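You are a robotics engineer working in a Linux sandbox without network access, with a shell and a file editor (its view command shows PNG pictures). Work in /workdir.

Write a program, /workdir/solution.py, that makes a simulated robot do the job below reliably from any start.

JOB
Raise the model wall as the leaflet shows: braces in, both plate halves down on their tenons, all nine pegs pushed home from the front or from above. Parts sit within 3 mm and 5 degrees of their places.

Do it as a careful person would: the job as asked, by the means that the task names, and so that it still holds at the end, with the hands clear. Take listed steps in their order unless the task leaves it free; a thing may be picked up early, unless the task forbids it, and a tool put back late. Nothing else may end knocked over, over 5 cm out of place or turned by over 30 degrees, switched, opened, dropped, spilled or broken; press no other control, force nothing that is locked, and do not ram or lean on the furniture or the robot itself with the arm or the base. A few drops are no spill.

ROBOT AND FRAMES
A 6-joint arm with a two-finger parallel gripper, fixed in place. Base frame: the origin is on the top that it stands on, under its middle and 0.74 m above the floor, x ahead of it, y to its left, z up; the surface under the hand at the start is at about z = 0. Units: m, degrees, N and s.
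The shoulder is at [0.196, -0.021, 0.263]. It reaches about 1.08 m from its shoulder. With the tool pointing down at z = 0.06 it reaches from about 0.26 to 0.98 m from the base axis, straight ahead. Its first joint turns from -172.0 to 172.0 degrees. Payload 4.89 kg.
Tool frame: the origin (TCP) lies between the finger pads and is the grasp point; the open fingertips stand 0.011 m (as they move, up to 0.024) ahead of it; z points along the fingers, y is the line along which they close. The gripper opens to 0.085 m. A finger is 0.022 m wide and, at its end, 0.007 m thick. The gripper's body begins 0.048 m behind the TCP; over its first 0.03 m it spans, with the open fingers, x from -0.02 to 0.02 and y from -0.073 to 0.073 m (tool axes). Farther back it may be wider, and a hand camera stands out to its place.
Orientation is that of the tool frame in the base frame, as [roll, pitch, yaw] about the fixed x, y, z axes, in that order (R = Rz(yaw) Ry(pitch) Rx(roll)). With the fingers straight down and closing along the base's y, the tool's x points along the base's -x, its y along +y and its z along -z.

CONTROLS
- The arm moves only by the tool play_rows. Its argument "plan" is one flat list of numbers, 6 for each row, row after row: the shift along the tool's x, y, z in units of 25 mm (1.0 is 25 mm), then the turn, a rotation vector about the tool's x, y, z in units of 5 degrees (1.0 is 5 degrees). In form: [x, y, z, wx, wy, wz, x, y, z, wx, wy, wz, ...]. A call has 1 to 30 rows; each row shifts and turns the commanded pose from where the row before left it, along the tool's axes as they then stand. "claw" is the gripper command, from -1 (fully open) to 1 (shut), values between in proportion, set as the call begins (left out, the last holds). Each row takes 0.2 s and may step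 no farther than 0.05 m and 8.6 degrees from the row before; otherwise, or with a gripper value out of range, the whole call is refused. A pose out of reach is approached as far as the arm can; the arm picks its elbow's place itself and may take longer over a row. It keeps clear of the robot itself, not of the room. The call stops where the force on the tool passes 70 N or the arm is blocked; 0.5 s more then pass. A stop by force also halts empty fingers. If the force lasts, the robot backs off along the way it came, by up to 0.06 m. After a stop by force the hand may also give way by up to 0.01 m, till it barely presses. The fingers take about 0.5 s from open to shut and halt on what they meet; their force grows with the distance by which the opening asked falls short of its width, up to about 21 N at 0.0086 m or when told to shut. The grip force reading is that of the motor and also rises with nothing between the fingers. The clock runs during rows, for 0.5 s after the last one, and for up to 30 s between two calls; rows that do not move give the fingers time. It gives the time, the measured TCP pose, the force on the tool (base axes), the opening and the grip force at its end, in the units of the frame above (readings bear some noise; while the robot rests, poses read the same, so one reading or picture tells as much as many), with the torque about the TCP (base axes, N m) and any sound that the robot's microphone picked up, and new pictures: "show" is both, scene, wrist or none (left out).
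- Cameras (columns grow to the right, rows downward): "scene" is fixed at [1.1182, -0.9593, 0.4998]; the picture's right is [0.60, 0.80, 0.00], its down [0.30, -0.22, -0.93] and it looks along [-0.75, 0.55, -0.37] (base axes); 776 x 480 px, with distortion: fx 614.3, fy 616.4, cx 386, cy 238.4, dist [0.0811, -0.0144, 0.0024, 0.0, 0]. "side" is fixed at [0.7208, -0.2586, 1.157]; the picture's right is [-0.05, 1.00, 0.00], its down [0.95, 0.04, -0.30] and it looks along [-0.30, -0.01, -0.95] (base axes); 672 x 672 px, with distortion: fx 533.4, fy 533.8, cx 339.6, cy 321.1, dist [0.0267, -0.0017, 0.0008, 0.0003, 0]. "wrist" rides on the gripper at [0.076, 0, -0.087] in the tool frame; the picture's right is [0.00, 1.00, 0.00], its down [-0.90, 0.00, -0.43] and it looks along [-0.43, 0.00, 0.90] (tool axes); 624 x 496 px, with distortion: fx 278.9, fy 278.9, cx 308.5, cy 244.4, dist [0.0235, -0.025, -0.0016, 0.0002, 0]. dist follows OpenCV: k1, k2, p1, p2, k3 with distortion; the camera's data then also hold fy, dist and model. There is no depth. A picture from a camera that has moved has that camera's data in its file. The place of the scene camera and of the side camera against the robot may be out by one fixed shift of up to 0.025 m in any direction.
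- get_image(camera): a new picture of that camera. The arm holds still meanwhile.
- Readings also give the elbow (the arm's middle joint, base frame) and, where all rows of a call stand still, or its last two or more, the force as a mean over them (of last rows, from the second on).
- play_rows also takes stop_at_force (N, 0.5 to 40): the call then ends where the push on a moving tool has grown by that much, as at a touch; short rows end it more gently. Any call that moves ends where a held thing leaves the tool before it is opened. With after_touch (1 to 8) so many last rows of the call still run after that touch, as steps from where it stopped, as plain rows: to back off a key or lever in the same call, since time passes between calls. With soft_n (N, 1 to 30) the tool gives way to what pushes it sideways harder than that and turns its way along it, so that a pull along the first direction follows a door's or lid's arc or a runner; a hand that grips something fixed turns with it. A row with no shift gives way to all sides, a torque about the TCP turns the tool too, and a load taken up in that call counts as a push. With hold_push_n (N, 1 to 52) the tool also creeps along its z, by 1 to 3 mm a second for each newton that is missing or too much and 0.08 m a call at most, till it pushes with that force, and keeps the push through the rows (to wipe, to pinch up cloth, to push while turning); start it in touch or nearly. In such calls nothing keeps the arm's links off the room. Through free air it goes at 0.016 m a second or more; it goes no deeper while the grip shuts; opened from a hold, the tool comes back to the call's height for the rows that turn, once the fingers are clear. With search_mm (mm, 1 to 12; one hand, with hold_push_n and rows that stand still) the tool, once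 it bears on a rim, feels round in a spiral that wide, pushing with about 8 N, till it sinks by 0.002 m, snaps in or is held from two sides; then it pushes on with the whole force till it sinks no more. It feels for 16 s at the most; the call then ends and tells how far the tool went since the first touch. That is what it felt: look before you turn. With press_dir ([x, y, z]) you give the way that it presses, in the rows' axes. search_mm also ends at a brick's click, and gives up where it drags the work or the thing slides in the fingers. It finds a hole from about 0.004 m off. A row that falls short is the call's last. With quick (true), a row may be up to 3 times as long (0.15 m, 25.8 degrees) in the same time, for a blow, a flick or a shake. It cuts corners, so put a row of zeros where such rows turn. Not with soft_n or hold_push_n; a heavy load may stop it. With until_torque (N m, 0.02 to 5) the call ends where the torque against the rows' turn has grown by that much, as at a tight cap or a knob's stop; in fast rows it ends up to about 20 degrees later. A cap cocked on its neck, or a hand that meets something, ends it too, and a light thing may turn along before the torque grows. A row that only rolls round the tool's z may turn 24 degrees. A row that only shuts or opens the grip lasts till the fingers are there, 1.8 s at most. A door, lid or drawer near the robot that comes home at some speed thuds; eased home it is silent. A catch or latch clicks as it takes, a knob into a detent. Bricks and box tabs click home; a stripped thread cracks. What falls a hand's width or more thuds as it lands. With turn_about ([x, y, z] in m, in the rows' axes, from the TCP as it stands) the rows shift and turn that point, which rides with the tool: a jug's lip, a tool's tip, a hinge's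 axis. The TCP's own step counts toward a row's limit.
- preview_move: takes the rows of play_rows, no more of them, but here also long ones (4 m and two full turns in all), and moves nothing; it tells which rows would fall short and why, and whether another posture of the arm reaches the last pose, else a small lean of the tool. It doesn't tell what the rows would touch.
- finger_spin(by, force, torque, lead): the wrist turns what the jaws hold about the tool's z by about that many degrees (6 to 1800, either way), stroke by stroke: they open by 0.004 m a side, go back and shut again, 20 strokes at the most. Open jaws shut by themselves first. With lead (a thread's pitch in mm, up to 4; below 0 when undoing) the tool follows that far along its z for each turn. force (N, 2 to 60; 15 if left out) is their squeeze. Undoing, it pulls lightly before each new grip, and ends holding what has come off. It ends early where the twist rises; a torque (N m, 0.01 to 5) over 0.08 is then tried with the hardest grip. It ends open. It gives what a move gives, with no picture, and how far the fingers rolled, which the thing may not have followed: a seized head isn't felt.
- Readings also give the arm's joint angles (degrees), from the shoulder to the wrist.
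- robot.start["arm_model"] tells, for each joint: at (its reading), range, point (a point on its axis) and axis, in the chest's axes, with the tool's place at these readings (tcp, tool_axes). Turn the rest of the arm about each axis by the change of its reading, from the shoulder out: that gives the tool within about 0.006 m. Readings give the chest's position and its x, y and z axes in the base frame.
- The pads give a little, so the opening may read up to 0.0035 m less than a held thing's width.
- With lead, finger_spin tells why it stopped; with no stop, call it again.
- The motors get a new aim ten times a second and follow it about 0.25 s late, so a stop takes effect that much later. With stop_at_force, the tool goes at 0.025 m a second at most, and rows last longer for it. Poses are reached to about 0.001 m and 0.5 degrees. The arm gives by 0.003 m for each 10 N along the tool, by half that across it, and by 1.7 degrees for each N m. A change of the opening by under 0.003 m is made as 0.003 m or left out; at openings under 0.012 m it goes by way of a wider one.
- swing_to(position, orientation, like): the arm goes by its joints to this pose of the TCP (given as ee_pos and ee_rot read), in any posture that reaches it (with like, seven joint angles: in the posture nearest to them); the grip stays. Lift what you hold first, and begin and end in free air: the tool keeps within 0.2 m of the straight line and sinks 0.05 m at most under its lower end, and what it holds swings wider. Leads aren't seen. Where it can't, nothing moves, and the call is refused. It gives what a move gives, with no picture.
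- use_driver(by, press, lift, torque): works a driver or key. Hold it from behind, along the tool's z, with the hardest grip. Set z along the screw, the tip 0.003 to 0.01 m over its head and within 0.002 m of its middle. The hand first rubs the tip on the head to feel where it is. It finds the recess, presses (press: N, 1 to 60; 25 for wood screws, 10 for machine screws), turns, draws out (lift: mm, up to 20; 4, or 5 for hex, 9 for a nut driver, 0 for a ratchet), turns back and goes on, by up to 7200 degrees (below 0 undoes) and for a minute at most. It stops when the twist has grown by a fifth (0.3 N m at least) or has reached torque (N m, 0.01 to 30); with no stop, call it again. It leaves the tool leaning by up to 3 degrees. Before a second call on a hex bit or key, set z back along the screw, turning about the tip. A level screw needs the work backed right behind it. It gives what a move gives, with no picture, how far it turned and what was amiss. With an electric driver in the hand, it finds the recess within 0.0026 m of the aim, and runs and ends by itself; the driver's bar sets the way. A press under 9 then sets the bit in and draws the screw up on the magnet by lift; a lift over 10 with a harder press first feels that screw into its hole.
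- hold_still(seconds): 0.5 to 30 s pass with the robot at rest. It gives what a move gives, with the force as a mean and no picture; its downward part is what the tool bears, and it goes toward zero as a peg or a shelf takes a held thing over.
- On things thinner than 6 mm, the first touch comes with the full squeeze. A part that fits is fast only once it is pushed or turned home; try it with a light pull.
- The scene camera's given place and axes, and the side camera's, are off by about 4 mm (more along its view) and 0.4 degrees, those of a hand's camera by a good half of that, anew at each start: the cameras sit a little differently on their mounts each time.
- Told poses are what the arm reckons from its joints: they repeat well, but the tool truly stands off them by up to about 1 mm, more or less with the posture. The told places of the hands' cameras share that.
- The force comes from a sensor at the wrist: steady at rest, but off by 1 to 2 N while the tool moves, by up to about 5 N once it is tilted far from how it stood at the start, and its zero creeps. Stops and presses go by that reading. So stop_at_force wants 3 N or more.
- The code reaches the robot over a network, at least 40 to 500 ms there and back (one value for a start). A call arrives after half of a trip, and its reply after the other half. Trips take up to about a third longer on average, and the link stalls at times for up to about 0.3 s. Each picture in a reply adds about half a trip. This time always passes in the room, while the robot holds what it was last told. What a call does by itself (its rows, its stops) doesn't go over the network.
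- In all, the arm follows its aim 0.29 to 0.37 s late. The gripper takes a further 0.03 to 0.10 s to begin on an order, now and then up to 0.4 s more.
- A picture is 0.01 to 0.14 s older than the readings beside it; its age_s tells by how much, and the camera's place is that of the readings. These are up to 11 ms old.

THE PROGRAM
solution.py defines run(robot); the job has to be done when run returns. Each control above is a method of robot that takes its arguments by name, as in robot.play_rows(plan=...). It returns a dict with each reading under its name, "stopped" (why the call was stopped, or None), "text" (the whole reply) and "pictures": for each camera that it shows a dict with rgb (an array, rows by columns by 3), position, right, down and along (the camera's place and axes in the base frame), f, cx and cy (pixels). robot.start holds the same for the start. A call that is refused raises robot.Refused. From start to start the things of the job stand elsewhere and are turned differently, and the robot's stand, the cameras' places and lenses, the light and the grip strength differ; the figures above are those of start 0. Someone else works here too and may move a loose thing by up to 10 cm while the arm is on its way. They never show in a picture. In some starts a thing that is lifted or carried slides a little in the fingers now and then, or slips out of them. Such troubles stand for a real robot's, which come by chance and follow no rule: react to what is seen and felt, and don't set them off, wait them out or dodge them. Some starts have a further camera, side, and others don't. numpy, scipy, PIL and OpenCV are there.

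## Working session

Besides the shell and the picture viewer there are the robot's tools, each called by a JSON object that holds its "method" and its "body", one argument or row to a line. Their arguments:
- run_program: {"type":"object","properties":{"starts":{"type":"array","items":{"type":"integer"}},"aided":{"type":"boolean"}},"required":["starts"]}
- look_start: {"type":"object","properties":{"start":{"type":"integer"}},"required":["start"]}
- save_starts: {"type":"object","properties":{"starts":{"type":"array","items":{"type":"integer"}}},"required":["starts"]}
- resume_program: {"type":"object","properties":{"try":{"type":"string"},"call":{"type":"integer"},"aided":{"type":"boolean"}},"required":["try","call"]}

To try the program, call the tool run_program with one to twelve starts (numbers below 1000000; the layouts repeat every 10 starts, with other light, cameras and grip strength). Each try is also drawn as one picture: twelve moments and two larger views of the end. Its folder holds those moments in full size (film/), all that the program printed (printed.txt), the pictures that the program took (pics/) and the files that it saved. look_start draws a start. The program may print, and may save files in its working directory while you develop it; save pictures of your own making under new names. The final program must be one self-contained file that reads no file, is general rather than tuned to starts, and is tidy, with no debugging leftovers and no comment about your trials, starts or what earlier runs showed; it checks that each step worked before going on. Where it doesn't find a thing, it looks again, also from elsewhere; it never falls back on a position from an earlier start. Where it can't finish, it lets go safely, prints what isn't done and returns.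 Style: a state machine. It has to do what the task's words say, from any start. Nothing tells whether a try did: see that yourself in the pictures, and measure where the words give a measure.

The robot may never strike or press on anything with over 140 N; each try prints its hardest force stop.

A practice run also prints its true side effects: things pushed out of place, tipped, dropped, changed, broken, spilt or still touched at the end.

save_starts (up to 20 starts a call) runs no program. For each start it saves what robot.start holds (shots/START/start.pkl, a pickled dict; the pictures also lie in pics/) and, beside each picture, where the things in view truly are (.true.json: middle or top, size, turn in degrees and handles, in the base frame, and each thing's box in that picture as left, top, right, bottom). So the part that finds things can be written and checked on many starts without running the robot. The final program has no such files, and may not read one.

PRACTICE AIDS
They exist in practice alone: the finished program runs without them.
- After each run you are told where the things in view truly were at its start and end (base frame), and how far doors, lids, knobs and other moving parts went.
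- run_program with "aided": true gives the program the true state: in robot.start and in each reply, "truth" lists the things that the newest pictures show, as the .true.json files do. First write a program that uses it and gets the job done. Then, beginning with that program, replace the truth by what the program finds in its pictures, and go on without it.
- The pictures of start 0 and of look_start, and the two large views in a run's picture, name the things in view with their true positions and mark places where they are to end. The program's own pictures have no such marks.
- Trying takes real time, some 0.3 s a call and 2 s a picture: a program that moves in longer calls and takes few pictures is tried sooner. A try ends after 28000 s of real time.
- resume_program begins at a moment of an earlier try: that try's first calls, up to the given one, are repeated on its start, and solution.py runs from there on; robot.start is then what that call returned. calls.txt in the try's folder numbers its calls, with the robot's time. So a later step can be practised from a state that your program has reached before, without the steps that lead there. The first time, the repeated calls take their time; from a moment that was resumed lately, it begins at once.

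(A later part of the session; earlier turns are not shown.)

```bash
cd /workdir && cat src/50_kinematics.py src/60_room.py src/70_arm.py
```

```text
# ---------------------------------------------------------------- the arm's kinematics

class Kinematics:
    """The six-joint arm with its elbow up, built from the model that the robot tells."""

    def __init__(self, start):
        model = start["arm_model"]
        used = [k for k, (low, high) in enumerate(model["range"]) if high > low]
        self.used = used
        self.limits = np.array(model["range"], float)[used] * DEG
        q = np.array(model["at"], float)[used] * DEG
        point = np.array(model["point"], float)[used] + start["chest position"]
        normal = np.array([-np.sin(q[0]), np.cos(q[0]), 0])
        tool_z = np.array(model["tool_axes"], float)[2]
        tcp = np.array(model["tcp"]) + start["chest position"]

        def length(a, b):
            return np.linalg.norm(np.cross(b - a, normal))

        self.base = point[0]
        self.upper_arm, self.forearm = length(point[1], point[2]), length(point[2], point[3])
        self.hand = (tcp - point[4]) @ tool_z
        wrist = tcp - self.hand * tool_z
        self.wrist_link, self.offset = length(point[3], wrist), (wrist - self.base) @ normal

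    def joints(self, reading):
        return np.array(reading["joint angles"], float)[self.used] * DEG

    def frames(self, q):
        """The shoulder's axis, the elbow, the first wrist joint, the wrist's centre and the tool's pose."""
        radial = np.array([np.cos(q[0]), np.sin(q[0]), 0])
        normal = np.array([-radial[1], radial[0], 0])
        elbow = self.base + self.upper_arm * (np.sin(q[1]) * radial + np.cos(q[1]) * EZ)
        first = elbow + self.forearm * (np.sin(q[1] + q[2]) * radial + np.cos(q[1] + q[2]) * EZ)
        pitch = q[1] + q[2] - q[3]
        link = np.cos(pitch) * radial - np.sin(pitch) * EZ
        down = -np.sin(pitch) * radial - np.cos(pitch) * EZ
        wrist = first + self.offset * normal + self.wrist_link * link
        z = np.sin(q[4]) * down + np.cos(q[4]) * normal
        side = np.sin(q[4]) * normal - np.cos(q[4]) * down
        x = -np.cos(q[5]) * link + np.sin(q[5]) * side
        y = np.cos(q[5]) * side + np.sin(q[5]) * link
        return normal, elbow, first, wrist, pose(wrist + self.hand * z, np.column_stack([x, y, z]))

    def tool(self, q):
        return self.frames(q)[-1]

    def solve(self, T):
        """The joint angles for a pose of the tool, or None."""
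        x, y, z = T[:3, :3].T
        wrist = T[:3, 3] - self.hand * z - self.base
        distance = np.hypot(wrist[0], wrist[1])
        if distance < self.offset + 0.03:
            return None
        q0 = np.arctan2(wrist[1], wrist[0]) - np.arcsin(self.offset / distance)
        radial = np.array([np.cos(q0), np.sin(q0), 0])
        q4 = np.arccos(np.clip(z[1] * radial[0] - z[0] * radial[1], -1, 1))
        pitch = np.arctan2(-z @ radial, -z[2])
        link = np.cos(pitch) * radial - np.sin(pitch) * EZ
        first = wrist - self.wrist_link * link
        out, up = first @ radial, first[2]
        cosine = (out ** 2 + up ** 2 - self.upper_arm ** 2 - self.forearm ** 2) / (2 * self.upper_arm * self.forearm)
        if abs(cosine) > 1:
            return None
        q2 = np.arccos(cosine)
        q1 = np.arctan2(out, up) - np.arctan2(self.forearm * np.sin(q2), self.upper_arm + self.forearm * cosine)
        return np.array([q0, q1, q2, q1 + q2 - pitch, q4, np.arctan2(y @ link, -x @ link)])

    def slack(self, q):
        """Degrees left to the nearest joint limit, stretched elbow or straight wrist."""
        return min((q - self.limits[:, 0]).min(), (self.limits[:, 1] - q).min(),
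                   q[2] - 16 * DEG, q[4] - 14 * DEG, 166 * DEG - q[4]) / DEG


# ---------------------------------------------------------------- clearances and routes

STAND = Shape([box(-130, 160, -280, 120, 0, 105), box(-140, -40, -230, -130, 105, 1200)], step=8 * MM)
# All the room behind the wall's left half that the leaning leaflet may take up (the wall's frame).
LEAFLET = Shape([[box(-580, 10, 125, 450, 0, 0)[0], box(-580, 10, 270, 450, 0, 290)[1]]], step=8 * MM)
BENCH = (-0.6, 0.6, -0.3, 0.3)  # From left to right and from front to back, in the wall's frame.


def bench_margin(points):
    """How far within the bench's edges these points of the wall's frame stay."""
    return min((points[..., :2] - BENCH[::2]).min(), (BENCH[1::2] - points[..., :2]).min())


def gripper_shape(opening, cache={}):
    key = round(opening / (0.5 * MM))
    if key not in cache:
        hulls = [hull_planes(np.reshape(s, (-1, 3)) * MM) for s in hand_solids(opening) + FITTINGS]
        cache[key] = hand_points(opening), hulls
    return cache[key]


def lowest_of_hand(tool, opening):
    return apply(tool, gripper_shape(opening)[0])[:, 2].min()


def capsule(a, b, radius):
    count = 2 + int(np.linalg.norm(b - a) / 0.03)
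    return np.column_stack([np.linspace(a, b, count), np.full(count, radius)])


def spacing(a, b):
    """The least distance from points or spheres to spheres."""
    return (np.linalg.norm(a[:, None, :3] - b[:, :3], axis=2) - a[:, 3:].sum(1, keepdims=True) - b[:, 3]).min()


class Room:
    """All that is known to stand about, and the ways through it."""

    FAR = 0.04
    DETOUR = np.array([15, 15, 15, 30, 30, 40]) * DEG
    LEVEL = -3 * MM  # The arm may reckon the bench's top to be this low.

    def __init__(self, kinematics):
        self.kinematics = kinematics
        self.things, self.held = [], None
        self.fixtures = [Thing(STAND, pose())]

    def links(self, q):
        """Rows of spheres: the column, the upper arm, the elbow, the forearm, the wrist's two links and the flange."""
        normal, elbow, first, wrist, tool = self.kinematics.frames(q)
        base, z = self.kinematics.base, tool[:3, 2]
        second = first + self.kinematics.offset * normal
        return [capsule(base - 0.12 * EZ, base + 0.02 * EZ, 0.09), capsule(base + 0.138 * normal, elbow + 0.138 * normal, 0.084),
                capsule(elbow + 0.02 * normal, elbow + 0.15 * normal, 0.07), capsule(elbow + 0.007 * normal, first + 0.007 * normal, 0.049),
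                capsule(first - 0.015 * normal, second, 0.054), capsule(second - 0.1 * (wrist - second), wrist, 0.054),
                capsule(wrist - 0.02 * z, wrist + 0.08 * z, 0.05)]

    def own_room(self, links, hand):
        """How far the arm is from where it refuses to come any nearer to itself."""
        column, upper_arm, _, forearm, wrist, _, flange = links
        return min(spacing(hand, np.vstack([column, upper_arm, forearm])), spacing(wrist, column), spacing(flange, forearm),
                   self.gap(wrist[:, :3], self.fixtures[:1], wrist[:, 3] + 3 * MM)) - 8 * MM

    def load_room(self, tool, load):
        """How far a held part stays from the arm."""
        links = self.links(self.kinematics.solve(tool))
        return spacing(apply(load.at(tool), load.shape.outline[::3]), np.vstack(links[:6]))

    def gap(self, points, others, radii=0.0):
        """The least distance from points (or spheres) to the other things, up to FAR."""
        least = self.FAR
        radii = np.broadcast_to(radii, len(points))
        for other in others:
            local = apply(inverse(other.pose), points)
            outside = np.linalg.norm(np.maximum(np.abs(local - other.shape.centre) - other.shape.half, 0), axis=1)
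            near = outside - radii < least
            if near.any():
                least = min(least, (other.shape.distance(local[near]) - radii[near]).min())
        return least

    def hand_gap(self, tool, opening, others):
        points, hulls = gripper_shape(opening)
        points = apply(tool, points)
        others = [o for o in others if np.linalg.norm(o.centre - tool[:3, 3]) < o.shape.radius + 0.22]
        least = min(self.gap(points, others), points[:, 2].min() - self.LEVEL)
        if others and least < 0.02:
            local = apply(inverse(tool), np.vstack([apply(o.pose, o.shape.outline) for o in others]))
            local = local[(np.abs(local[:, :2]).max(1) < 0.11) & (local[:, 2] < 0.045)]
            for hull in hulls if len(local) else ():
                least = min(least, max((local @ hull[:, :3].T + hull[:, 3]).max(1).min(), least - 0.005))
        return least

    def load_gap(self, tool, load, others):
        T = load.at(tool)
        points = apply(T, load.shape.outline)
        others = [o for o in others if np.linalg.norm(o.centre - apply(T, load.shape.centre)) < o.shape.radius + load.shape.radius + self.FAR]
        least = min(self.gap(points, others), points[:, 2].min() - self.LEVEL)
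        if others:
            least = min(least, self.gap(np.vstack([apply(o.pose, o.shape.outline) for o in others]), [Thing(load.shape, T)]))
        return least

    def clearance(self, tool, opening, load=None, ignore=(), passing=False):
        """How near the arm, the hand and its load come to anything; far below zero if out of reach.

        The shoulder hardly strays from its course, so in passing a little room counts for more there.
        """
        q = self.kinematics.solve(tool)
        if q is None or self.kinematics.slack(q) < 1:
            return -1.0
        others = [t for t in self.things + self.fixtures if not t.held and t not in ignore]
        links = self.links(q)
        shoulder, moving = np.split(np.vstack(links[1:]), [3])
        least = min(self.gap(shoulder[:, :3], others, shoulder[:, 3]) * (6 if passing else 1),
                    self.gap(moving[:, :3], others, moving[:, 3]), (moving[:, 2] - moving[:, 3]).min(),
                    3 * self.own_room(links, apply(tool, gripper_shape(opening)[0][::6])), self.hand_gap(tool, opening, others))
        if load:
            least = min(least, self.load_gap(tool, load, others), self.load_room(tool, load))
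        return least

    def sweep(self, a, b):
        """The tool's poses from after one posture up to another, with the joints turning evenly."""
        count = 1
        while True:
            poses = [self.kinematics.tool(a + s * (b - a)) for s in np.linspace(0, 1, count + 1)]
            steps = np.array([apart(P, Q) for P, Q in zip(poses, poses[1:])]).max(0) / (0.04, 7.8)
            if steps.max() <= 1:
                return poses[1:]
            count = max(count + 1, int(count * steps.max()))

    def routes(self, A, B, opening, margin, wanted):
        """Clear ways from A to B: out along the fingers and up, across by the joints, and in again. Detours come last."""
        known, rng = {}, np.random.default_rng(0)

        def clearance(T):
            key = np.round(T, 4).tobytes()
            if key not in known:
                known[key] = self.clearance(T, opening, self.held, passing=True)
            return known[key]

        def clear(poses, ends):
            """Near its ends a way may be as tight as these are."""
            return all(clearance(T) >= min([margin] + [clearance(E) - 0.002 + 0.1 * apart(T, E)[0] for E in ends])
                       for T in poses[len(poses) // 2:] + poses[:len(poses) // 2])

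        def legs(end):
            for back, up in itertools.product((0, 0.06, 0.13), (0, 0.05, 0.11, 0.19, 0.28)):
                behind = end @ shift(z=-back)
                poses = [end] + (line(end, behind, 0.02) if back else []) + (line(behind, moved(behind, up * EZ), 0.03) if up else [])
                q = self.kinematics.solve(poses[-1])
                if q is not None:
                    yield back + up, poses, q

        ways = sorted(itertools.product(legs(A), legs(B)), key=lambda way: way[0][0] + way[1][0]) if clearance(B) > 0 else []
        detours = ((ways[rng.integers(len(ways))], rng.normal(size=6) * self.DETOUR) for _ in range(300 if ways else 0))
        for ((_, out, a), (_, back_in, b)), aside in itertools.chain(((way, 0) for way in ways), detours):
            via = (a + b) / 2 + aside
            if self.kinematics.slack(via) > 1 and clear(out, [A]) and clear(back_in, [B]) and clear([self.kinematics.tool(via)], [A, B]):
                across = self.sweep(a, via) + self.sweep(via, b)
                between = [pose((P[:3, 3] + Q[:3, 3]) / 2, Q[:3, :3]) for P, Q in zip(across, across[1:])]
                if wanted(across) and clear(across, [A, B]) and clear(between, [A, B]):
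                    yield out[1:] + across[:-1] + back_in[::-1]

# ---------------------------------------------------------------- the arm

class Trouble(Exception):
    """A step didn't go as planned."""


class Slipped(Trouble):
    """What the hand held has left it."""


class Amiss(Trouble):
    """What has been built doesn't look as it should."""


class Arm:
    """Moves the tool through poses, and keeps what the robot last told."""

    def __init__(self, robot):
        self.robot = robot
        self.kinematics = Kinematics(robot.start)
        self.read(robot.start)
        self.aim = self.tool
        self.camera = HandCamera(inverse(self.tool) @ camera_pose(robot.start["pictures"]["wrist"]))

    def read(self, reply):
        self.reply = reply
        self.tool = pose(reply["ee_pos"], Rotation.from_euler("xyz", reply["ee_rot"], degrees=True).as_matrix())
        self.force, self.moment = np.array(reply["ft_force"]), np.array(reply["moment"])
        self.opening = reply["grip_width"]

    def rows(self, poses):
        steps = [inverse(A) @ B for A, B in zip([self.aim] + poses, poses)]
        return [float(v) for step in steps for v in np.append(step[:3, 3] / 0.025, rotvec(step) / DEG / 5)]

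    def can_follow(self, poses):
        """Asks the robot whether it would get through these poses."""
        some = poses[::-1][::1 + (len(poses) - 1) // 30][::-1]
        try:
            return not self.robot.preview_move(plan=self.rows(some)).get("would fall short")
        except self.robot.Refused:
            return False

    def play(self, poses, rest=0, **options):
        """Runs through the poses; returns why the robot stopped short, if it did."""
        poses = list(poses)
        poses += [poses[-1] if poses else self.aim] * rest
        for first in range(0, len(poses), 30):
            chunk, last = poses[first:first + 30], first + 30 >= len(poses)
            self.read(self.robot.play_rows(plan=self.rows(chunk), **{k: v for k, v in options.items() if last or k != "show"}))
            stopped = self.reply["stopped"] or ("out of reach" if "out of reach" in self.reply["text"] else None)
            if stopped:
                self.aim = self.tool if "now the measured one" in stopped else self.nearest([self.aim] + chunk)
                if "left the tool" in stopped:
                    raise Slipped("the part slipped out of the fingers")
                return stopped
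            self.aim = chunk[-1]
        return None

    def nearest(self, poses):
        """The pose on a path that the tool has got to."""
        fine = [T for A, B in zip(poses, poses[1:]) for T in [A] + line(A, B, 0.3 * MM, 0.2)]
        best = min(fine, key=lambda T: np.dot(apart(T, self.tool), (1, 0.002)))
        return best if np.dot(apart(best, self.tool), (1, 0.002)) < 0.01 else self.tool

    def grip(self, opening):
        """Sets the fingers to an opening; 0 is the hardest grip."""
        claw = np.interp(opening, (0, 7.9 * MM, 47.2 * MM, 71.9 * MM, FULL_OPENING), (1, 0.8, -0.1, -0.7, -1))
        self.play([], rest=6, claw=float(claw))

    def picture(self):
        return View(self.robot.get_image(camera="wrist")["pictures"]["wrist"], self.camera, self.tool, self.opening)

    def move(self, poses, **options):
        """A move through free air that ends at rest. The commanded pose drifts, so it is taken anew from the readings."""
        stopped = self.play(poses, rest=2, **options)
        if stopped:
            raise Trouble(stopped)
        self.aim = pose((self.aim[:3, 3] + self.tool[:3, 3]) / 2, self.aim[:3, :3] @ spin(0.3 * rotvec(inverse(self.aim) @ self.tool)))

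    def look(self, poses=()):
        """Ends such a move with a picture of the hand's camera."""
        self.move(poses, show="wrist")
        return View(self.reply["pictures"]["wrist"], self.camera, self.tool, self.opening)

    def settle(self, goal, points, way):
        """Brings points that ride with the tool to where the goal has them, closely in all but the given direction."""
        for allowed in (0.45, 0.5, 0.6, 0.8, np.inf):
            self.move(line(self.aim, goal, 0.012, 4))
            misses = np.cross(apply(self.tool, points) - apply(goal, points), way)
            if np.linalg.norm(misses, axis=1).max() < allowed * MM and apart(self.tool, goal)[1] < allowed:
                break
            # The arm ignores very small steps, so it comes again from farther off.
            self.play([moved(self.aim, -2 * MM * way) @ turn(EX, 0.5)], rest=1)

    def feed(self, way, distance, force, course=None):
        """Advances step by step till the tool has gone the distance or pushes with this force.

        It goes straight, unless a course gives the pose for each distance along the way.
        """
        start, origin, free = self.aim, self.tool[:3, 3], self.force
        ahead = 0.0
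        while ahead < distance + force * 0.4 * MM + 2 * MM:
            left = distance - (self.tool[:3, 3] - origin) @ way
            if left < 0.5 * MM or (free - self.force) @ way > force or np.linalg.norm(self.force - free) > force + 15:
                break
            ahead += np.clip(left, 1 * MM, 2.5 * MM)
            if self.play([course(ahead) if course else moved(start, ahead * way)], rest=1):
                break
```

```bash
cd /workdir && cat src/65_plan.py
```

```text
# ---------------------------------------------------------------- the leaflet's steps and the grips

class Place:
    """A part's seat in the wall's frame, the way in and its length, the points that lead, and the places that take it.

    For a peg, draw is the direction in which the tenon's hole lies off the plate's until the peg draws them together.
    """

    CLEAR = 3.2 * MM

    def __init__(self, name, shape, seat, way, travel, tips, hosts=(), draw=np.zeros(3)):
        self.name, self.shape, self.seat, self.hosts, self.draw = name, shape, seat, hosts, draw
        self.way, self.travel, self.tips = way, travel * MM, np.array(tips) * MM
        self.part, self.home, self.failures = None, False, 0

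    def mouth(self, tool, wall):
        """The tool's pose just before the joint, given its pose at the seat."""
        return moved(tool, -(self.travel + self.CLEAR) * wall[:3, :3] @ self.way)

    def stations(self, tool, wall):
        """The poses on the way there; the joint is measured from the first and the last."""
        mouth, way = self.mouth(tool, wall), wall[:3, :3] @ self.way
        if self.shape is BRACE:
            return [mouth @ shift(z=-0.05), mouth]
        if self.shape in PLATES:
            return [moved(mouth, -0.025 * way - 0.078 * wall[:3, 1]), moved(mouth, -0.015 * way), mouth]
        if self.shape is PEG:
            return [moved(mouth, -0.035 * way), moved(mouth, -0.02 * way)]
        return [moved(mouth, -0.025 * way), mouth]


def leaflet():
    """The leaflet's steps, each a list of places."""
    shoulder = SILL_TOP + POST_HEIGHT
    posts = [Place(f"the {name} post", POST, shift(x * MM, 0, SILL_TOP * MM), -EZ, 26, [(x, 0, SILL_TOP - 26)])
             for name, x in zip(("left", "middle", "right"), POSTS_X)]
    braces, draws = [], {}
    for number, (k, side) in enumerate(((0, 1), (1, -1), (1, 1), (2, -1)), 1):
        centre = np.array([POSTS_X[k] + side * (POST_WIDTH + BRACE_RUN) / 2, 0, shoulder - BRACE_RUN / 2]) * MM
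        seat = pose(centre, axes(side * EY, side * EX + EZ))
        braces.append(Place(f"brace {number}", BRACE, seat, -side * EX, 18.8, [(POSTS_X[k], 0, shoulder - BRACE_RUN)], [posts[k]]))
        draws[POSTS_X[k] + side * (POST_WIDTH // 2 + BRACE_RUN)] = unit(side * EX - EZ)
    lower = Place("the lower plate half", LOWER, shift(z=shoulder * MM), -EZ, 21, [(x, 0, shoulder) for x in LOWER_HOLES_X],
                  [posts[0], braces[0], braces[1], posts[1]])
    upper = Place("the upper plate half", UPPER, shift(z=shoulder * MM), -EZ, 24, [(x, 0, shoulder) for x in UPPER_HOLES_X],
                  [braces[2], braces[3], posts[2]])
    holes = [(upper, (s * LAP_PEG_X, 0, PLATE_HEIGHT), EZ) for s in (-1, 1)]
    holes += [(plate, (x, -HALF_DEPTH, PEG_HOLE_Z), -EY) for plate, row in ((lower, LOWER_HOLES_X), (upper, UPPER_HOLES_X)) for x in row]
    pegs = []
    for number, (plate, mouth, out) in enumerate(holes, 1):
        mouth = mouth + shoulder * EZ
        pegs.append(Place(f"peg {number}", PEG, pose(mouth * MM, axes(out, EX)), -out, PEG_SHANK, [mouth - PEG_SHANK * out],
                          [plate], draws.get(mouth[0], np.zeros(3))))
    return [posts, braces, [lower], [upper], pegs[:2], pegs[2:]]


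class Grip:
    """The tool's pose in a part's frame, the width held, and how much less it is liked than the best.

    With a roll, the hand leans sideways to take the part, which then turns to lie flat on the pads.
    """

    def __init__(self, centre, z, x, depth, width, cost, roll=0):
        self.width, self.cost = width * MM, cost
        middle, back = pose(np.array(centre) * MM, axes(z, x)), shift(z=depth * MM - fingertip(self.width))
        self.pose, self.taking = middle @ back, middle @ turn(EX, roll) @ back


def leaning(z, towards, degrees):
    return np.cos(degrees * DEG) * np.array(z) + np.sin(degrees * DEG) * np.array(towards)


def post_grips():
    for side, lean, height in itertools.product((EX, -EX, EY, -EY), (45, 37, 53, 30, 60, 22), (70, 55, 90, 110)):
        # No deeper than keeps the post's edge off the fingers' links.
        depth = min(10, 45 - (20 if side[0] else 22) / np.cos(lean * DEG) - 13 * np.tan(lean * DEG))
        yield Grip((0, 0, height), leaning(-side, -EZ, lean), -EZ, depth, 44 if side[0] else 40,
                   abs(lean - 42) / 15 + abs(height - 70) / 15 + max(0, -depth) / 12)


def brace_grips():
    for face, end, along, roll in itertools.product((1, -1), (1, -1), (0, 6, -6, 12, -12), (0, 7, -7, 14, -14)):
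        yield Grip((along, 0, 0), -face * EZ, end * EX, 6.5 - abs(roll) * 0.28, 21, abs(along) / 12 + abs(roll) / 5, roll)


def plate_grips(balance):
    for end, offset, lean in itertools.product((1, -1), (0, -12, 12, -25, 25), (0, 15, -15, 30, -30)):
        # Only the lap shows the camera how far a plate has slid along.
        blind = end * balance > 0 or end * lean < 0
        yield Grip((balance + offset, 0, PLATE_HEIGHT), leaning(-EZ, EX, lean), end * EX, 30, 44, abs(offset) / 8 + abs(lean) / 30 + 3 * blind)


def peg_grips():
    """Along the peg for one that stands, and across it for one that lies."""
    for angle in range(0, 360, 45):
        side = leaning(EX, EY, angle)
        for lean, cost in ((0, 0), (-12, 0.3), (-24, 1), (-33, 2), (12, 2), (24, 4)):
            yield Grip((0, 0, 10), leaning(-EZ, side, lean), side, 6.5 - abs(lean) / 9, 13, cost)
        for lean, roll in itertools.product((-90, -105, -75, -60, 90, 105, 75, 60), (0, 8, -8, 15, -15)):
            along, across = np.cos(lean * DEG), abs(np.sin(lean * DEG))
            depth = (5 - 11 * abs(along + 0.085) - 0.26 * abs(roll)) / across
            yield Grip((0, 0, 10 - 10 * along), leaning(-EZ, side, lean), leaning(side, EZ, lean), depth, 13,
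                       5 + (lean > 0) + abs(roll) / 8 + abs(along), roll)


def turning_grips(centre, sides):
    """Grips that only serve to lay a part down anew: for each side that it may lie on, the depth and the width."""
    for (side, depth, width), end, lean in itertools.product(sides, (1, -1), (0, 20, -20)):
        yield Grip(centre, leaning(side, EX, lean), end * EX, depth, width, abs(lean) / 15)


BALANCE = {LOWER: -119, UPPER: 128}
MIDDLES = {POST: 70 * EZ, BRACE: 0 * EZ, PEG: 4 * EZ, **{plate: x * EX + 24 * EZ for plate, x in BALANCE.items()}}
GRIPS = {POST: list(post_grips()), BRACE: list(brace_grips()), PEG: list(peg_grips()),
         **{plate: list(plate_grips(x)) for plate, x in BALANCE.items()}}
TURNING_GRIPS = {BRACE: list(turning_grips((0, 0, 0), [(EY, 3, 18), (-EY, 3, 18)])),
                 **{plate: list(turning_grips((x, 0, 24), [(EY, 0, 48), (-EY, 0, 48), (EZ, -2, 44)])) for plate, x in BALANCE.items()}}
SYMMETRIES = {POST: [np.eye(4), turn(EZ, 180)], BRACE: [np.eye(4), turn(EY, 180)], LOWER: [np.eye(4)], UPPER: [np.eye(4)],
              PEG: [turn(EZ, angle) for angle in range(0, 360, 45)]}

JAW_ROOMS = {14 * MM: 0, 9 * MM: 0.4, 5.5 * MM: 1.2}  # How much wider than a part the jaws may open, and the cost.
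BERTHS = list(itertools.product((-0.1, 0.05, -0.25, 0.2, -0.4, 0.35), (-0.2, -0.14)))  # Where to lay parts (the wall's frame).


class Handling:
    """One way to bring a part to a place or, with a berth, to another pose on the bench."""

    def __init__(self, place, part, grip, opening, cost, symmetry=np.eye(4), berth=None):
        self.place, self.part, self.grip, self.opening = place, part, grip, opening
        self.cost, self.symmetry, self.berth = cost, symmetry, berth


class Shove:
    """A push on a part by the shut fingertips: the tool's pose before it, and its shift."""

    def __init__(self, part, tool, stroke, cost):
        self.part, self.tool, self.stroke, self.cost = part, tool, stroke, cost


class Planner:
    """Chooses which part goes where next, and how it is held. Misses are extra costs for grips that have failed."""

    def __init__(self, room, wall, misses):
        self.room, self.wall, self.misses = room, wall, misses

    def difficulty(self, poses, opening, part):
        """A cost for working at these poses: infinite if one is blocked, and high if they are cramped."""
        cost, kinematics = 0.0, self.room.kinematics
        for tool in poses:
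            clearance = self.room.clearance(tool, opening, ignore=[part])
            if clearance < 1 * MM:
                return np.inf
            slack = kinematics.slack(kinematics.solve(tool))
            cost = max(cost, max(0, 1 - clearance / (8 * MM)) + 4 * max(0, 1 - slack / 12) ** 2 + 0.6 * max(0, 1 - slack / 30))
        return cost

    def uncovered(self, part):
        """Whether the part can go straight up."""
        others = [thing for thing in self.room.things if thing is not part and thing.shape is not BLOCK]
        return all(self.room.load_gap(shift(z=up * MM), Thing(part.shape, part.pose, held=True), others) > -1.5 * MM for up in (8, 20, 40, 60))

    def picking(self, part, grip):
        """The cost of taking the part by this grip, and how far to open for it."""
        tool = part.pose @ grip.taking
        options = [(np.inf, 0.0)]
        if part.lowest > 0.08 or tool[2, 2] < -0.4 and lowest_of_hand(tool, grip.width) > part.lowest + 0.5 * MM:
            for room, cost in JAW_ROOMS.items():
                opening = grip.width + room
                if cost < min(options)[0] and self.room.hand_gap(tool, opening, [part]) > 0.5 * MM:
                    options.append((cost + self.difficulty([tool, tool @ shift(z=-0.06), moved(tool, 0.06 * EZ)], opening, part), opening))
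        return min(options)

    def placing(self, place, part, tool_in_part, width):
        tool = self.wall @ place.seat @ tool_in_part
        last = moved(tool, -4 * MM * (place.shape is PEG) * self.wall[:3, :3] @ place.way)
        way_in = [last, place.mouth(tool, self.wall), place.stations(tool, self.wall)[0]]
        cost = self.difficulty(way_in + [last @ shift(z=-0.05)], width + 7 * MM, part)
        load = Thing(place.shape, inverse(tool_in_part), held=True)
        return cost if cost < np.inf and min(self.room.load_room(T, load) for T in way_in) > 0.012 else np.inf

    def best(self, place, parts):
        """The best way to bring one of these parts to the place, or None."""
        best, bound, placings = None, np.inf, {}
        for grip, part in itertools.product(sorted(GRIPS[place.shape], key=lambda g: g.cost), parts):
            cost = grip.cost + self.misses[grip]
            picking, opening = self.picking(part, grip) if cost < bound else (np.inf, 0)
            cost += picking
            for symmetry in SYMMETRIES[place.shape][:1 if part is place.part else None]:
                if cost < bound:
                    key = (np.round(symmetry @ grip.pose, 4) + 0.0).tobytes()
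                    if key not in placings:
                        placings[key] = self.placing(place, part, symmetry @ grip.pose, grip.width)
                    if cost + placings[key] < bound:
                        bound = cost + placings[key]
                        best = Handling(place, part, grip, opening, bound, symmetry)
        return best

    def first(self, places, parts):
        """The handling to begin with so that the other parts can still be fetched and set."""
        known = {}

        def outlook(places, parts):
            if not places or not parts:
                return 0.0, None
            if (places, parts) not in known:
                options = [(1e4, None)]
                for place, part in itertools.product(places, parts):
                    handling = self.best(place, [part])
                    if handling:
                        lying, part.pose = part.pose, self.wall @ place.seat
                        options.append((handling.cost ** 2 + outlook(places - {place}, parts - {part})[0] * 0.99, handling))
                        part.pose = lying
                known[places, parts] = min(options, key=lambda option: option[0])
            return known[places, parts]

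        return outlook(frozenset(places), frozenset(parts))[1]

    def rests(self, part, sides):
        """Poses in which the part could lie clear of all else, with one of these sides down."""
        others = [thing for thing in self.room.things if thing is not part]
        for (x, y), yaw, side in itertools.product(BERTHS, range(0, 360, 30), sides):
            rest = shift(x, y) @ turn(EZ, yaw) @ resting(part.shape, nearest_side(part.shape, side))
            if bench_margin(apply(rest, part.shape.corners)) > 0.03 and self.room.gap(apply(self.wall @ rest, part.shape.outline), others) > 0.03:
                yield self.wall @ rest

    def laying(self, part, hold, width, rest):
        """The cost of letting the part go so that it comes to this rest, and its pose when it is let go.

        Where the hand would have to lie on the bench, the part is left on its edge to tip over.
        """
        tool, berth, opening = rest @ hold, rest, width + 9 * MM
        if abs(tool[2, 2]) < 0.3:
            berth = about(apply(rest, part.shape.centre), np.cross(tool[:3, 2], -EZ), 32) @ rest
            tool = berth @ hold
        if tool[2, 2] > -0.4:
            return np.inf, None
        lift = EZ * max(-Thing(part.shape, berth).lowest, 1.5 * MM - lowest_of_hand(tool, opening))
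        tool = moved(tool, lift)
        return self.difficulty([tool, tool @ shift(z=-0.06), moved(tool, 0.06 * EZ)], opening, part), moved(berth, lift)

    def berths(self, held):
        """Poses in which a held part may be let go."""
        hold = inverse(held.pose)
        for rest in self.rests(held, [hold[:3, 2]]):
            cost, berth = self.laying(held, hold, 44 * MM, rest)
            if cost < 1:
                yield berth

    def takes(self, place, part):
        """The ways to pick a part up, wherever it is to go."""
        for grip in GRIPS[part.shape] + TURNING_GRIPS.get(part.shape, []):
            cost, opening = self.picking(part, grip)
            if cost < np.inf:
                yield Handling(place, part, grip, opening, grip.cost + self.misses[grip] + cost)

    def restaging(self, place, part):
        """A way to lay a part down anew so that it can then be brought to the place, or None."""
        takes = sorted(self.takes(place, part), key=lambda take: take.cost)[:6]
        # A plate that lies upside down is turned over in two goes.
        halfway = part.shape in PLATES and part.pose[2, 2] < -0.5
        sides = [EY, -EY] if halfway else {BRACE: [-EZ, EZ], LOWER: [-EZ], UPPER: [-EZ]}.get(part.shape, [-part.pose[2, :3]])

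        def options():
            for rest in self.rests(part, sides):
                layings = [(*self.laying(part, take.grip.pose, take.grip.width, rest), take) for take in takes]
                cost, berth, take = min(layings, key=lambda laying: laying[0] + laying[2].cost)
                lying, part.pose = part.pose, rest
                onward = cost < np.inf and (take if halfway else self.best(place, [part]))
                part.pose = lying
                if onward:
                    yield Handling(place, part, take.grip, take.opening, take.cost + cost + onward.cost, berth=berth)

        return min(itertools.islice(options(), 10), key=lambda option: option.cost, default=None) if takes else None

    def pushers(self, part, way, distance):
        """The ways to push a part this far, from behind its middle."""
        middle, across = apply(part.pose, MIDDLES[part.shape] * MM), np.cross(EZ, way)
        for lean, x, aside in itertools.product((0, 20, -20), (way, -way, across, -across), (0, 6 * MM, -6 * MM)):
            tool = pose(middle + aside * across, axes(leaning(-EZ, across, lean), x)) @ shift(z=-fingertip(0))
            tool = moved(tool, (max(part.lowest + 2.5 * MM, middle[2] - 6 * MM) - lowest_of_hand(tool, 0)) * EZ)
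            while (gap := self.room.hand_gap(tool, 0, [part])) < 3 * MM:
                tool = moved(tool, -(4 * MM - gap) * way)
            stroke = (distance + gap) * way
            cost = self.difficulty([moved(tool, s * stroke) for s in (0, 0.5, 1)] + [moved(tool, 0.06 * EZ)], 0, part)
            if cost < np.inf:
                yield Shove(part, tool, stroke, cost + abs(lean) / 40 + 50 * abs(aside))

    def shoving(self, place, part, rng):
        """A push after which a part could be picked up, or None. Chance varies it, as parts go astray when pushed."""
        lying, others = part.pose, [thing for thing in self.room.things + self.room.fixtures if thing is not part]
        length = unit(lying[:3, part.shape.half.argmax()] * (1, 1, 0) + 1e-6 * EX)

        def room_at(offset):
            points = apply(moved(lying, offset), part.shape.outline)
            return self.room.gap(points, others), bench_margin(apply(inverse(self.wall), points))

        least = np.minimum(room_at(0.0), (0, 0.03)) - 2 * MM
        options = []
        for way in (leaning(length, np.cross(EZ, length), angle) for angle in range(0, 360, 30)):
            for distance in np.arange(1, 19) * 0.01:
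                if (room_at(distance * way) < least).any():
                    break
                part.pose = moved(flat(Thing(part.shape, lying)), distance * way)
                roomy = distance > 0.025 and self.room.gap(apply(part.pose, part.shape.outline), others) > 0
                freed = roomy and next(self.takes(place, part), None)
                part.pose = lying
                if freed:
                    farther = distance + 0.015 * (room_at((distance + 0.015) * way) >= least).all()
                    options += [(shove.cost + 15 * distance + rng.uniform(), shove) for shove in itertools.islice(self.pushers(part, way, farther), 3)]
                    break
        return min(options, key=lambda option: option[0], default=(0, None))[1]
```

```bash
cd /workdir && cat src/80_bench.py
```

```text
# ---------------------------------------------------------------- looking about and getting about

KIT = {BLOCK: 1, POST: 3, BRACE: 4, LOWER: 1, UPPER: 1, PEG: 9}
# How far a part can sit off the wall's own pose, about the points that lead it in (mm, degrees).
PLAY = {POST: (0.4, 0.4, 0.4, 0.8, 0.8, 0.3), BRACE: (0.7, 0.7, 0.7, 1.5, 1.5, 1.5), PEG: (0.4, 0.4, 0.4, 1, 1, 1),
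        LOWER: (1, 1, 1, 0.6, 0.4, 0.4), UPPER: (1, 1, 1, 0.6, 0.4, 0.4)}


class Bench:
    """The arm in the room: it travels, looks, and keeps the room's things up to date."""

    def __init__(self, robot):
        self.arm = Arm(robot)
        self.room = Room(self.arm.kinematics)
        self.sill = self.wall = None
        self.built = {}  # Each thing in the wall, and its pose in the wall's frame.
        self.stocked = []  # The pegs that stand in their block.

    # ---- getting about

    def route(self, goal):
        """A clear route; a load stays over the bench if it can."""
        arm, load = self.arm, self.room.held

        def margin(tools):
            return bench_margin(np.array([apply(inverse(self.wall) @ tool, load.centre) for tool in tools]))

        def over_bench(tools):
            return not load or margin(tools) > min(0.08, margin([arm.aim, goal]) - 0.02)

        for room, wanted in [(0.02, over_bench), (0.008, over_bench)] + [(0.012, bool)] * bool(load):
            for route in itertools.islice(self.room.routes(arm.aim, goal, arm.opening, room, wanted), 8):
                if arm.can_follow(route):
                    return route
        return None

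    def travel(self, goal):
        """Goes to the goal by a clear route and takes a picture there."""
        poses = self.route(goal)
        if poses is None:
            raise Trouble("no clear route")
        return self.arm.look(poses)

    def viewpoints(self, target, distance, sight, heading):
        """Poses of the tool that show the target, with their cost.

        The camera should look along sight, with its picture's bottom towards heading (None: any way).
        """
        kinematics = self.arm.kinematics
        here = kinematics.joints(self.arm.reply)
        outward = unit((target - kinematics.base) * (1, 1, 0))
        upright = axes(sight, (outward if heading is None else heading) - 0.3 * EZ)
        leans = [(0, 0)] + [(size, way) for size in (12, 25, 40) for way in range(0, 360, 60)]
        for (size, way), roll, farther in itertools.product(leans, (0, 20, -20, 45, -45, 90, -90, 135, -135), (1, 1.25, 1.7)):
            frame = pose(target, upright) @ turn(leaning(EX, EY, way), size) @ turn(EZ, roll - 90)
            tool = frame @ shift(z=-distance * farther) @ turn(EX, -14) @ inverse(self.arm.camera.mount)
            q = kinematics.solve(tool)
            if q is not None and kinematics.slack(q) > 8:
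                yield size / 12 + abs(roll) / (200 if heading is None else 25) + 8 * (farther - 1) + np.abs(q - here).max(), tool

    def view(self, target, distance, sight=-EZ, heading=None):
        """A picture of the target from the best place that the arm can get to."""
        options = sorted(self.viewpoints(target, distance, unit(sight), heading), key=lambda option: option[0])
        clear = (tool for _, tool in options if self.room.clearance(tool, self.arm.opening, self.room.held) > 0.025)
        for tool in itertools.islice(clear, 6):
            poses = self.route(tool)
            if poses is not None:
                return self.arm.look(poses)
        raise Trouble("no place to look from")

    def wall_views(self, *requests):
        """Such pictures, with target, distance, sight and heading in the wall's frame; those that can't be had are left out."""
        wall, views = self.sill.pose, []
        for point, distance, sight, heading in requests:
            with contextlib.suppress(Trouble):
                views.append(self.view(apply(wall, np.array(point)), distance, wall[:3, :3] @ sight,
                                       None if heading is None else wall[:3, :3] @ heading))
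        return views

    def place_views(self, place, aside=0.0):
        """A picture across the way in, which shows how deep a part sits."""
        sight = 0.45 * EY - EZ if place.way[1] else EY - 0.45 * EZ
        return self.wall_views((apply(place.seat, place.shape.centre), 0.2, sight + aside * EX, -EY))

    def sweep(self):
        return self.wall_views(*[((x, -0.05, 0), 0.48, -EZ, -EY) for x in (0.4, 0.12, -0.16, -0.44)])

    # ---- what stands and lies about

    def find_sill(self, distance):
        arm, base = self.arm, self.arm.kinematics.base
        arm.play(line(arm.aim, moved(arm.aim, max(0.0, 0.42 - arm.aim[2, 3]) * EZ), 0.04), claw=-1.0)
        for bearing in (-20, 20, -55, 55, 0, -85, 90):
            target = base * (1, 1, 0) + 0.4 * leaning(EX, EY, bearing)
            view = self.view(target, distance, heading=unit(target - base))
            found = Finder([view], [], pose(target), (-0.45, 0.45, -0.45, 0.45), 5 * MM).find(SILL)
            if found and view.sees(apply(found[0].pose, SILL.outline), ()).mean() > 0.8:
                self.sill = found[0]
                self.room.things = [self.sill]
                self.room.fixtures[1:] = [Thing(LEAFLET, self.sill.pose)]
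                return
        raise Trouble("the sill is nowhere to be seen")

    def calibrate(self):
        """Finds where the camera truly sits, from views of the sill from all sides."""
        stations = [(-0.12, EX * 0.6, -EX), (-0.1, EY * 0.7, -EY), (-0.08, -EX * 0.6, EX), (0.0, -EY * 0.3, -EY), (0.1, EY * 0.5, -EX)]
        views = self.wall_views(*[((x, 0, 0.04), 0.26, slant - EZ, heading) for x, slant, heading in stations])
        told = self.arm.camera.mount
        if len(views) < 3 or calibrate(self.sill, views).support < 0.6:
            self.arm.camera.mount = told
            raise Trouble("the sill doesn't look as it should")
        return views

    def survey(self, distance):
        """Finds the sill from this distance, calibrates the camera and finds the loose parts."""
        self.find_sill(distance)
        near, far = self.calibrate(), self.sweep()
        self.built = {self.sill: pose()}
        finder = Finder(far, self.room.things, self.sill.pose, BENCH)
        for shape in (BLOCK, POST, BRACE, LOWER, UPPER):
            found = finder.find(shape, KIT[shape])
            finder.pass_over(found)
            self.room.things += found
        guesses = [Guess([thing], pose(thing.centre), (2, 2, 1.5, 0.3, 0.3, 1)) for thing in self.room.things]
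        refine(guesses, near + far, self.room.things, farthest=0.7, play=0.3 * MM, free_mount=True)
        self.wall = self.sill.pose
        self.stock_pegs(far, 0.0)

    def loose(self, shape=None):
        return [t for t in self.room.things if t not in self.built and not t.held and shape in (None, t.shape)]

    def missing(self):
        """A shape for each thing of the kit that isn't accounted for."""
        return [shape for shape in KIT for _ in range(KIT[shape] - sum(thing.shape is shape for thing in self.room.things))]

    def forget(self, thing):
        for gone in [thing] + (self.stocked if thing.shape is BLOCK else []):
            self.room.things.remove(gone)
            self.built.pop(gone, None)
        self.stocked = [peg for peg in self.stocked if peg in self.room.things]
        if self.room.held is thing:
            self.room.held = None

    def standing(self, peg, views):
        """How clearly the views show a peg in its hole of the block."""
        return self.fit([Thing(PEG, peg.pose)], views, peg.pose, (0.5, 0.5, 0.5, 0.5, 0.5, 0.5), farthest=0.7).support

    def stock_pegs(self, views, least):
        """Puts the missing pegs down to those holes of the block where they show best, if they show this clearly."""
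        holes = itertools.product((-BLOCK_PITCH, 0, BLOCK_PITCH), (-BLOCK_PITCH, 0, BLOCK_PITCH), [BLOCK_TOP])
        pegs = [Thing(PEG, block.pose @ pose(np.array(hole) * MM)) for hole in holes for block in self.loose(BLOCK)]
        shown = {peg: self.standing(peg, views) for peg in pegs if not any(overlap(peg, other) for other in self.stocked)}
        found = [peg for peg in sorted(shown, key=shown.get, reverse=True)[:self.missing().count(PEG)] if shown[peg] >= least]
        self.stocked += found
        self.room.things += found

    def review(self, views):
        """Brings the loose things that these views show up to date, and forgets those that are gone."""
        for thing in self.loose():
            if thing in self.room.things and thing not in self.stocked:
                others = [other for other in self.room.things if other is not thing]
                showing = [view for view in views if view.sees(apply(thing.pose, thing.shape.outline), others).mean() > 0.6]
                if showing and not self.still_there(thing, sorted(showing, key=lambda view: -view.worth(thing))[:1], 0.7):
                    self.forget(thing)

    def finder(self, views, shape, point, reach):
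        """A finder for the bench around a point of the wall's frame."""
        extent = np.clip(np.repeat(point[:2], 2) + reach * np.array([-1, 1, -1, 1]), np.repeat(BENCH[::2], 2), np.repeat(BENCH[1::2], 2))
        return (PegFinder if shape is PEG else Finder)(views, self.room.things, self.wall, extent)

    def look_into(self, hint):
        """Looks closely at what may be a missing thing, and takes it up if it is."""
        point, shape = apply(inverse(self.wall), hint.centre), hint.shape
        sights = (-EZ, 0.3 * EX - 0.2 * np.sign(point[1]) * EY - EZ)
        views = self.wall_views(*[(point, max(0.22, 2.2 * shape.radius), sight, None) for sight in sights])
        found = self.finder(views, shape, point, 2 * shape.radius + 0.03).find(shape, fallen=True) if views else []
        self.room.things += found
        if found and shape is BLOCK:
            self.stock_pegs(views, 0.4)

    def lookouts(self, spot, bearing):
        """Views for a search, each lot with the middle and the reach of its patch. With a bearing, all the bench is seen from near by."""
        if spot is not None:
            spot = np.clip(apply(inverse(self.wall), spot), (BENCH[0], BENCH[2], 0), (BENCH[1], BENCH[3], 0))
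            yield self.wall_views((spot, 0.4, -EZ, None)), spot, 0.3
        for block in self.loose(BLOCK) if PEG in self.missing() else ():
            point = apply(inverse(self.wall), block.centre)
            yield self.wall_views(*[(point, 0.25, slant * EX - EZ, None) for slant in (0.3, -0.3)]), point, 0.16
        if self.missing():
            yield self.sweep(), np.zeros(3), 1.0
        patches = [np.array([x, y, 0]) for y in (-0.13, 0.13) for x in np.linspace(-0.48, 0.48, 6)] if bearing is not None else []
        for point in sorted(patches, key=lambda point: 0 if spot is None else np.linalg.norm(point - spot)):
            if self.missing():
                yield self.wall_views((point, 0.3, 0.25 * leaning(EX, EY, bearing) - 2.5 * point[1] * EY - EZ, None)), point, 0.25

    def search(self, spot, bearing):
        """Looks for what is missing: around the spot, at the block, and over the whole bench."""
        for views, point, reach in self.lookouts(spot, bearing):
            self.review(views)
            if views and PEG in self.missing():
                self.stock_pegs(views, 0.6)
            for shape in KIT:
                if views and shape in self.missing():
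                    for hint in self.finder(views, shape, point, reach).find(shape, 3, fallen=True, least=0.45):
                        if shape in self.missing():
                            self.look_into(hint)

    # ---- measuring

    def fit(self, things, views, frame, spread, farthest=0.35):
        if not views:
            raise Trouble("no place to look from")
        guess = Guess(things, frame, spread)
        scan(guess, views, self.room.things, farthest + 0.1)
        refine([guess], views, self.room.things, farthest)
        return guess

    def still_there(self, thing, views, farthest=0.35):
        """Measures a loose thing anew; false if the views don't show it near its known pose."""
        together = self.loose(BLOCK) + self.stocked if thing.shape is BLOCK else [thing]
        guess = self.fit(together, views, pose(thing.centre), (2.5, 2.5, 1.5, 0.2, 0.2, min(4, 0.15 / thing.shape.radius)), farthest)
        if guess.support < 0.6:
            guess.set(np.zeros(6))
        return guess.support >= 0.6

    def fit_load(self, view):
        """Measures how the held part sits between the pads, where it may have slid or swung."""
        load, pads = self.room.held, shift(z=fingertip(view.opening) - 10 * MM)
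        support, found = 0.0, load.pose
        for play in (1.5, 4, 9):
            guess = self.fit([load], [view], pads, (play, 0.5, play, 0.5, play, 0.5))
            if guess.support > support + 0.07:
                support, found = guess.support, load.pose
            guess.set(np.zeros(6))
            if support > 0.75:
                break
        if support < 0.55:
            raise Trouble("the part doesn't sit in the fingers as it should")
        load.pose = found

    def fit_wall(self, views, place):
        """Places all that is built as the arm now reckons it near this place."""
        for thing, seat in self.built.items():
            thing.pose = self.wall @ seat
        standing = [thing for thing in self.built if thing is not place.part]
        if self.fit(standing, views, self.wall @ pose(place.tips.mean(0)), (1.5, 2, 1.5, 0.15, 0.15, 0.15)).support < 0.4:
            raise Amiss("the wall doesn't look as it should")

    def fit_seated(self, place, views, travel=0.0):
        """Measures a part in its place, where its depth is in doubt by about this travel (mm); tells how clearly it shows."""
        spread = np.array(PLAY[place.shape], float) + travel * np.append(np.abs(place.way), [0, 0, 0])
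        return self.fit([place.part], views, self.sill.pose @ pose(place.tips.mean(0)), spread).support

    def fit_hosts(self, views, place):
        for host in place.hosts:
            if self.fit_seated(host, views) < 0.45:
                raise Amiss(f"{host.name} doesn't show where it belongs")

    def fit_joint(self, views, place):
        """Measures the wall and then, unless there are several, the part that takes this place's part."""
        self.fit_wall(views, place)
        if len(place.hosts) == 1:
            self.fit_hosts(views, place)

    def remember(self, part):
        self.built[part] = inverse(self.sill.pose) @ part.pose

    def seat(self, place):
        """The pose of a place's seat as its hosts now stand."""
        back = inverse(self.sill.pose)
        points = place.tips + 18 * MM * EZ * (len(place.hosts) > 1)
        offsets = np.array([apply(back @ host.part.pose @ inverse(host.seat), point) - point
                            for host, point in zip(place.hosts, points)] or [np.zeros(3)])
        if len(offsets) == 1:
            return self.sill.pose @ pose(offsets[0]) @ place.seat
        slope, offset = np.polyfit(points[:, 0], offsets[:, 1], 1)
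        middle = (offsets[:, 0].min() + offsets[:, 0].max()) / 2
        return self.sill.pose @ shift(middle, offset) @ turn(EZ, slope / DEG) @ place.seat
```

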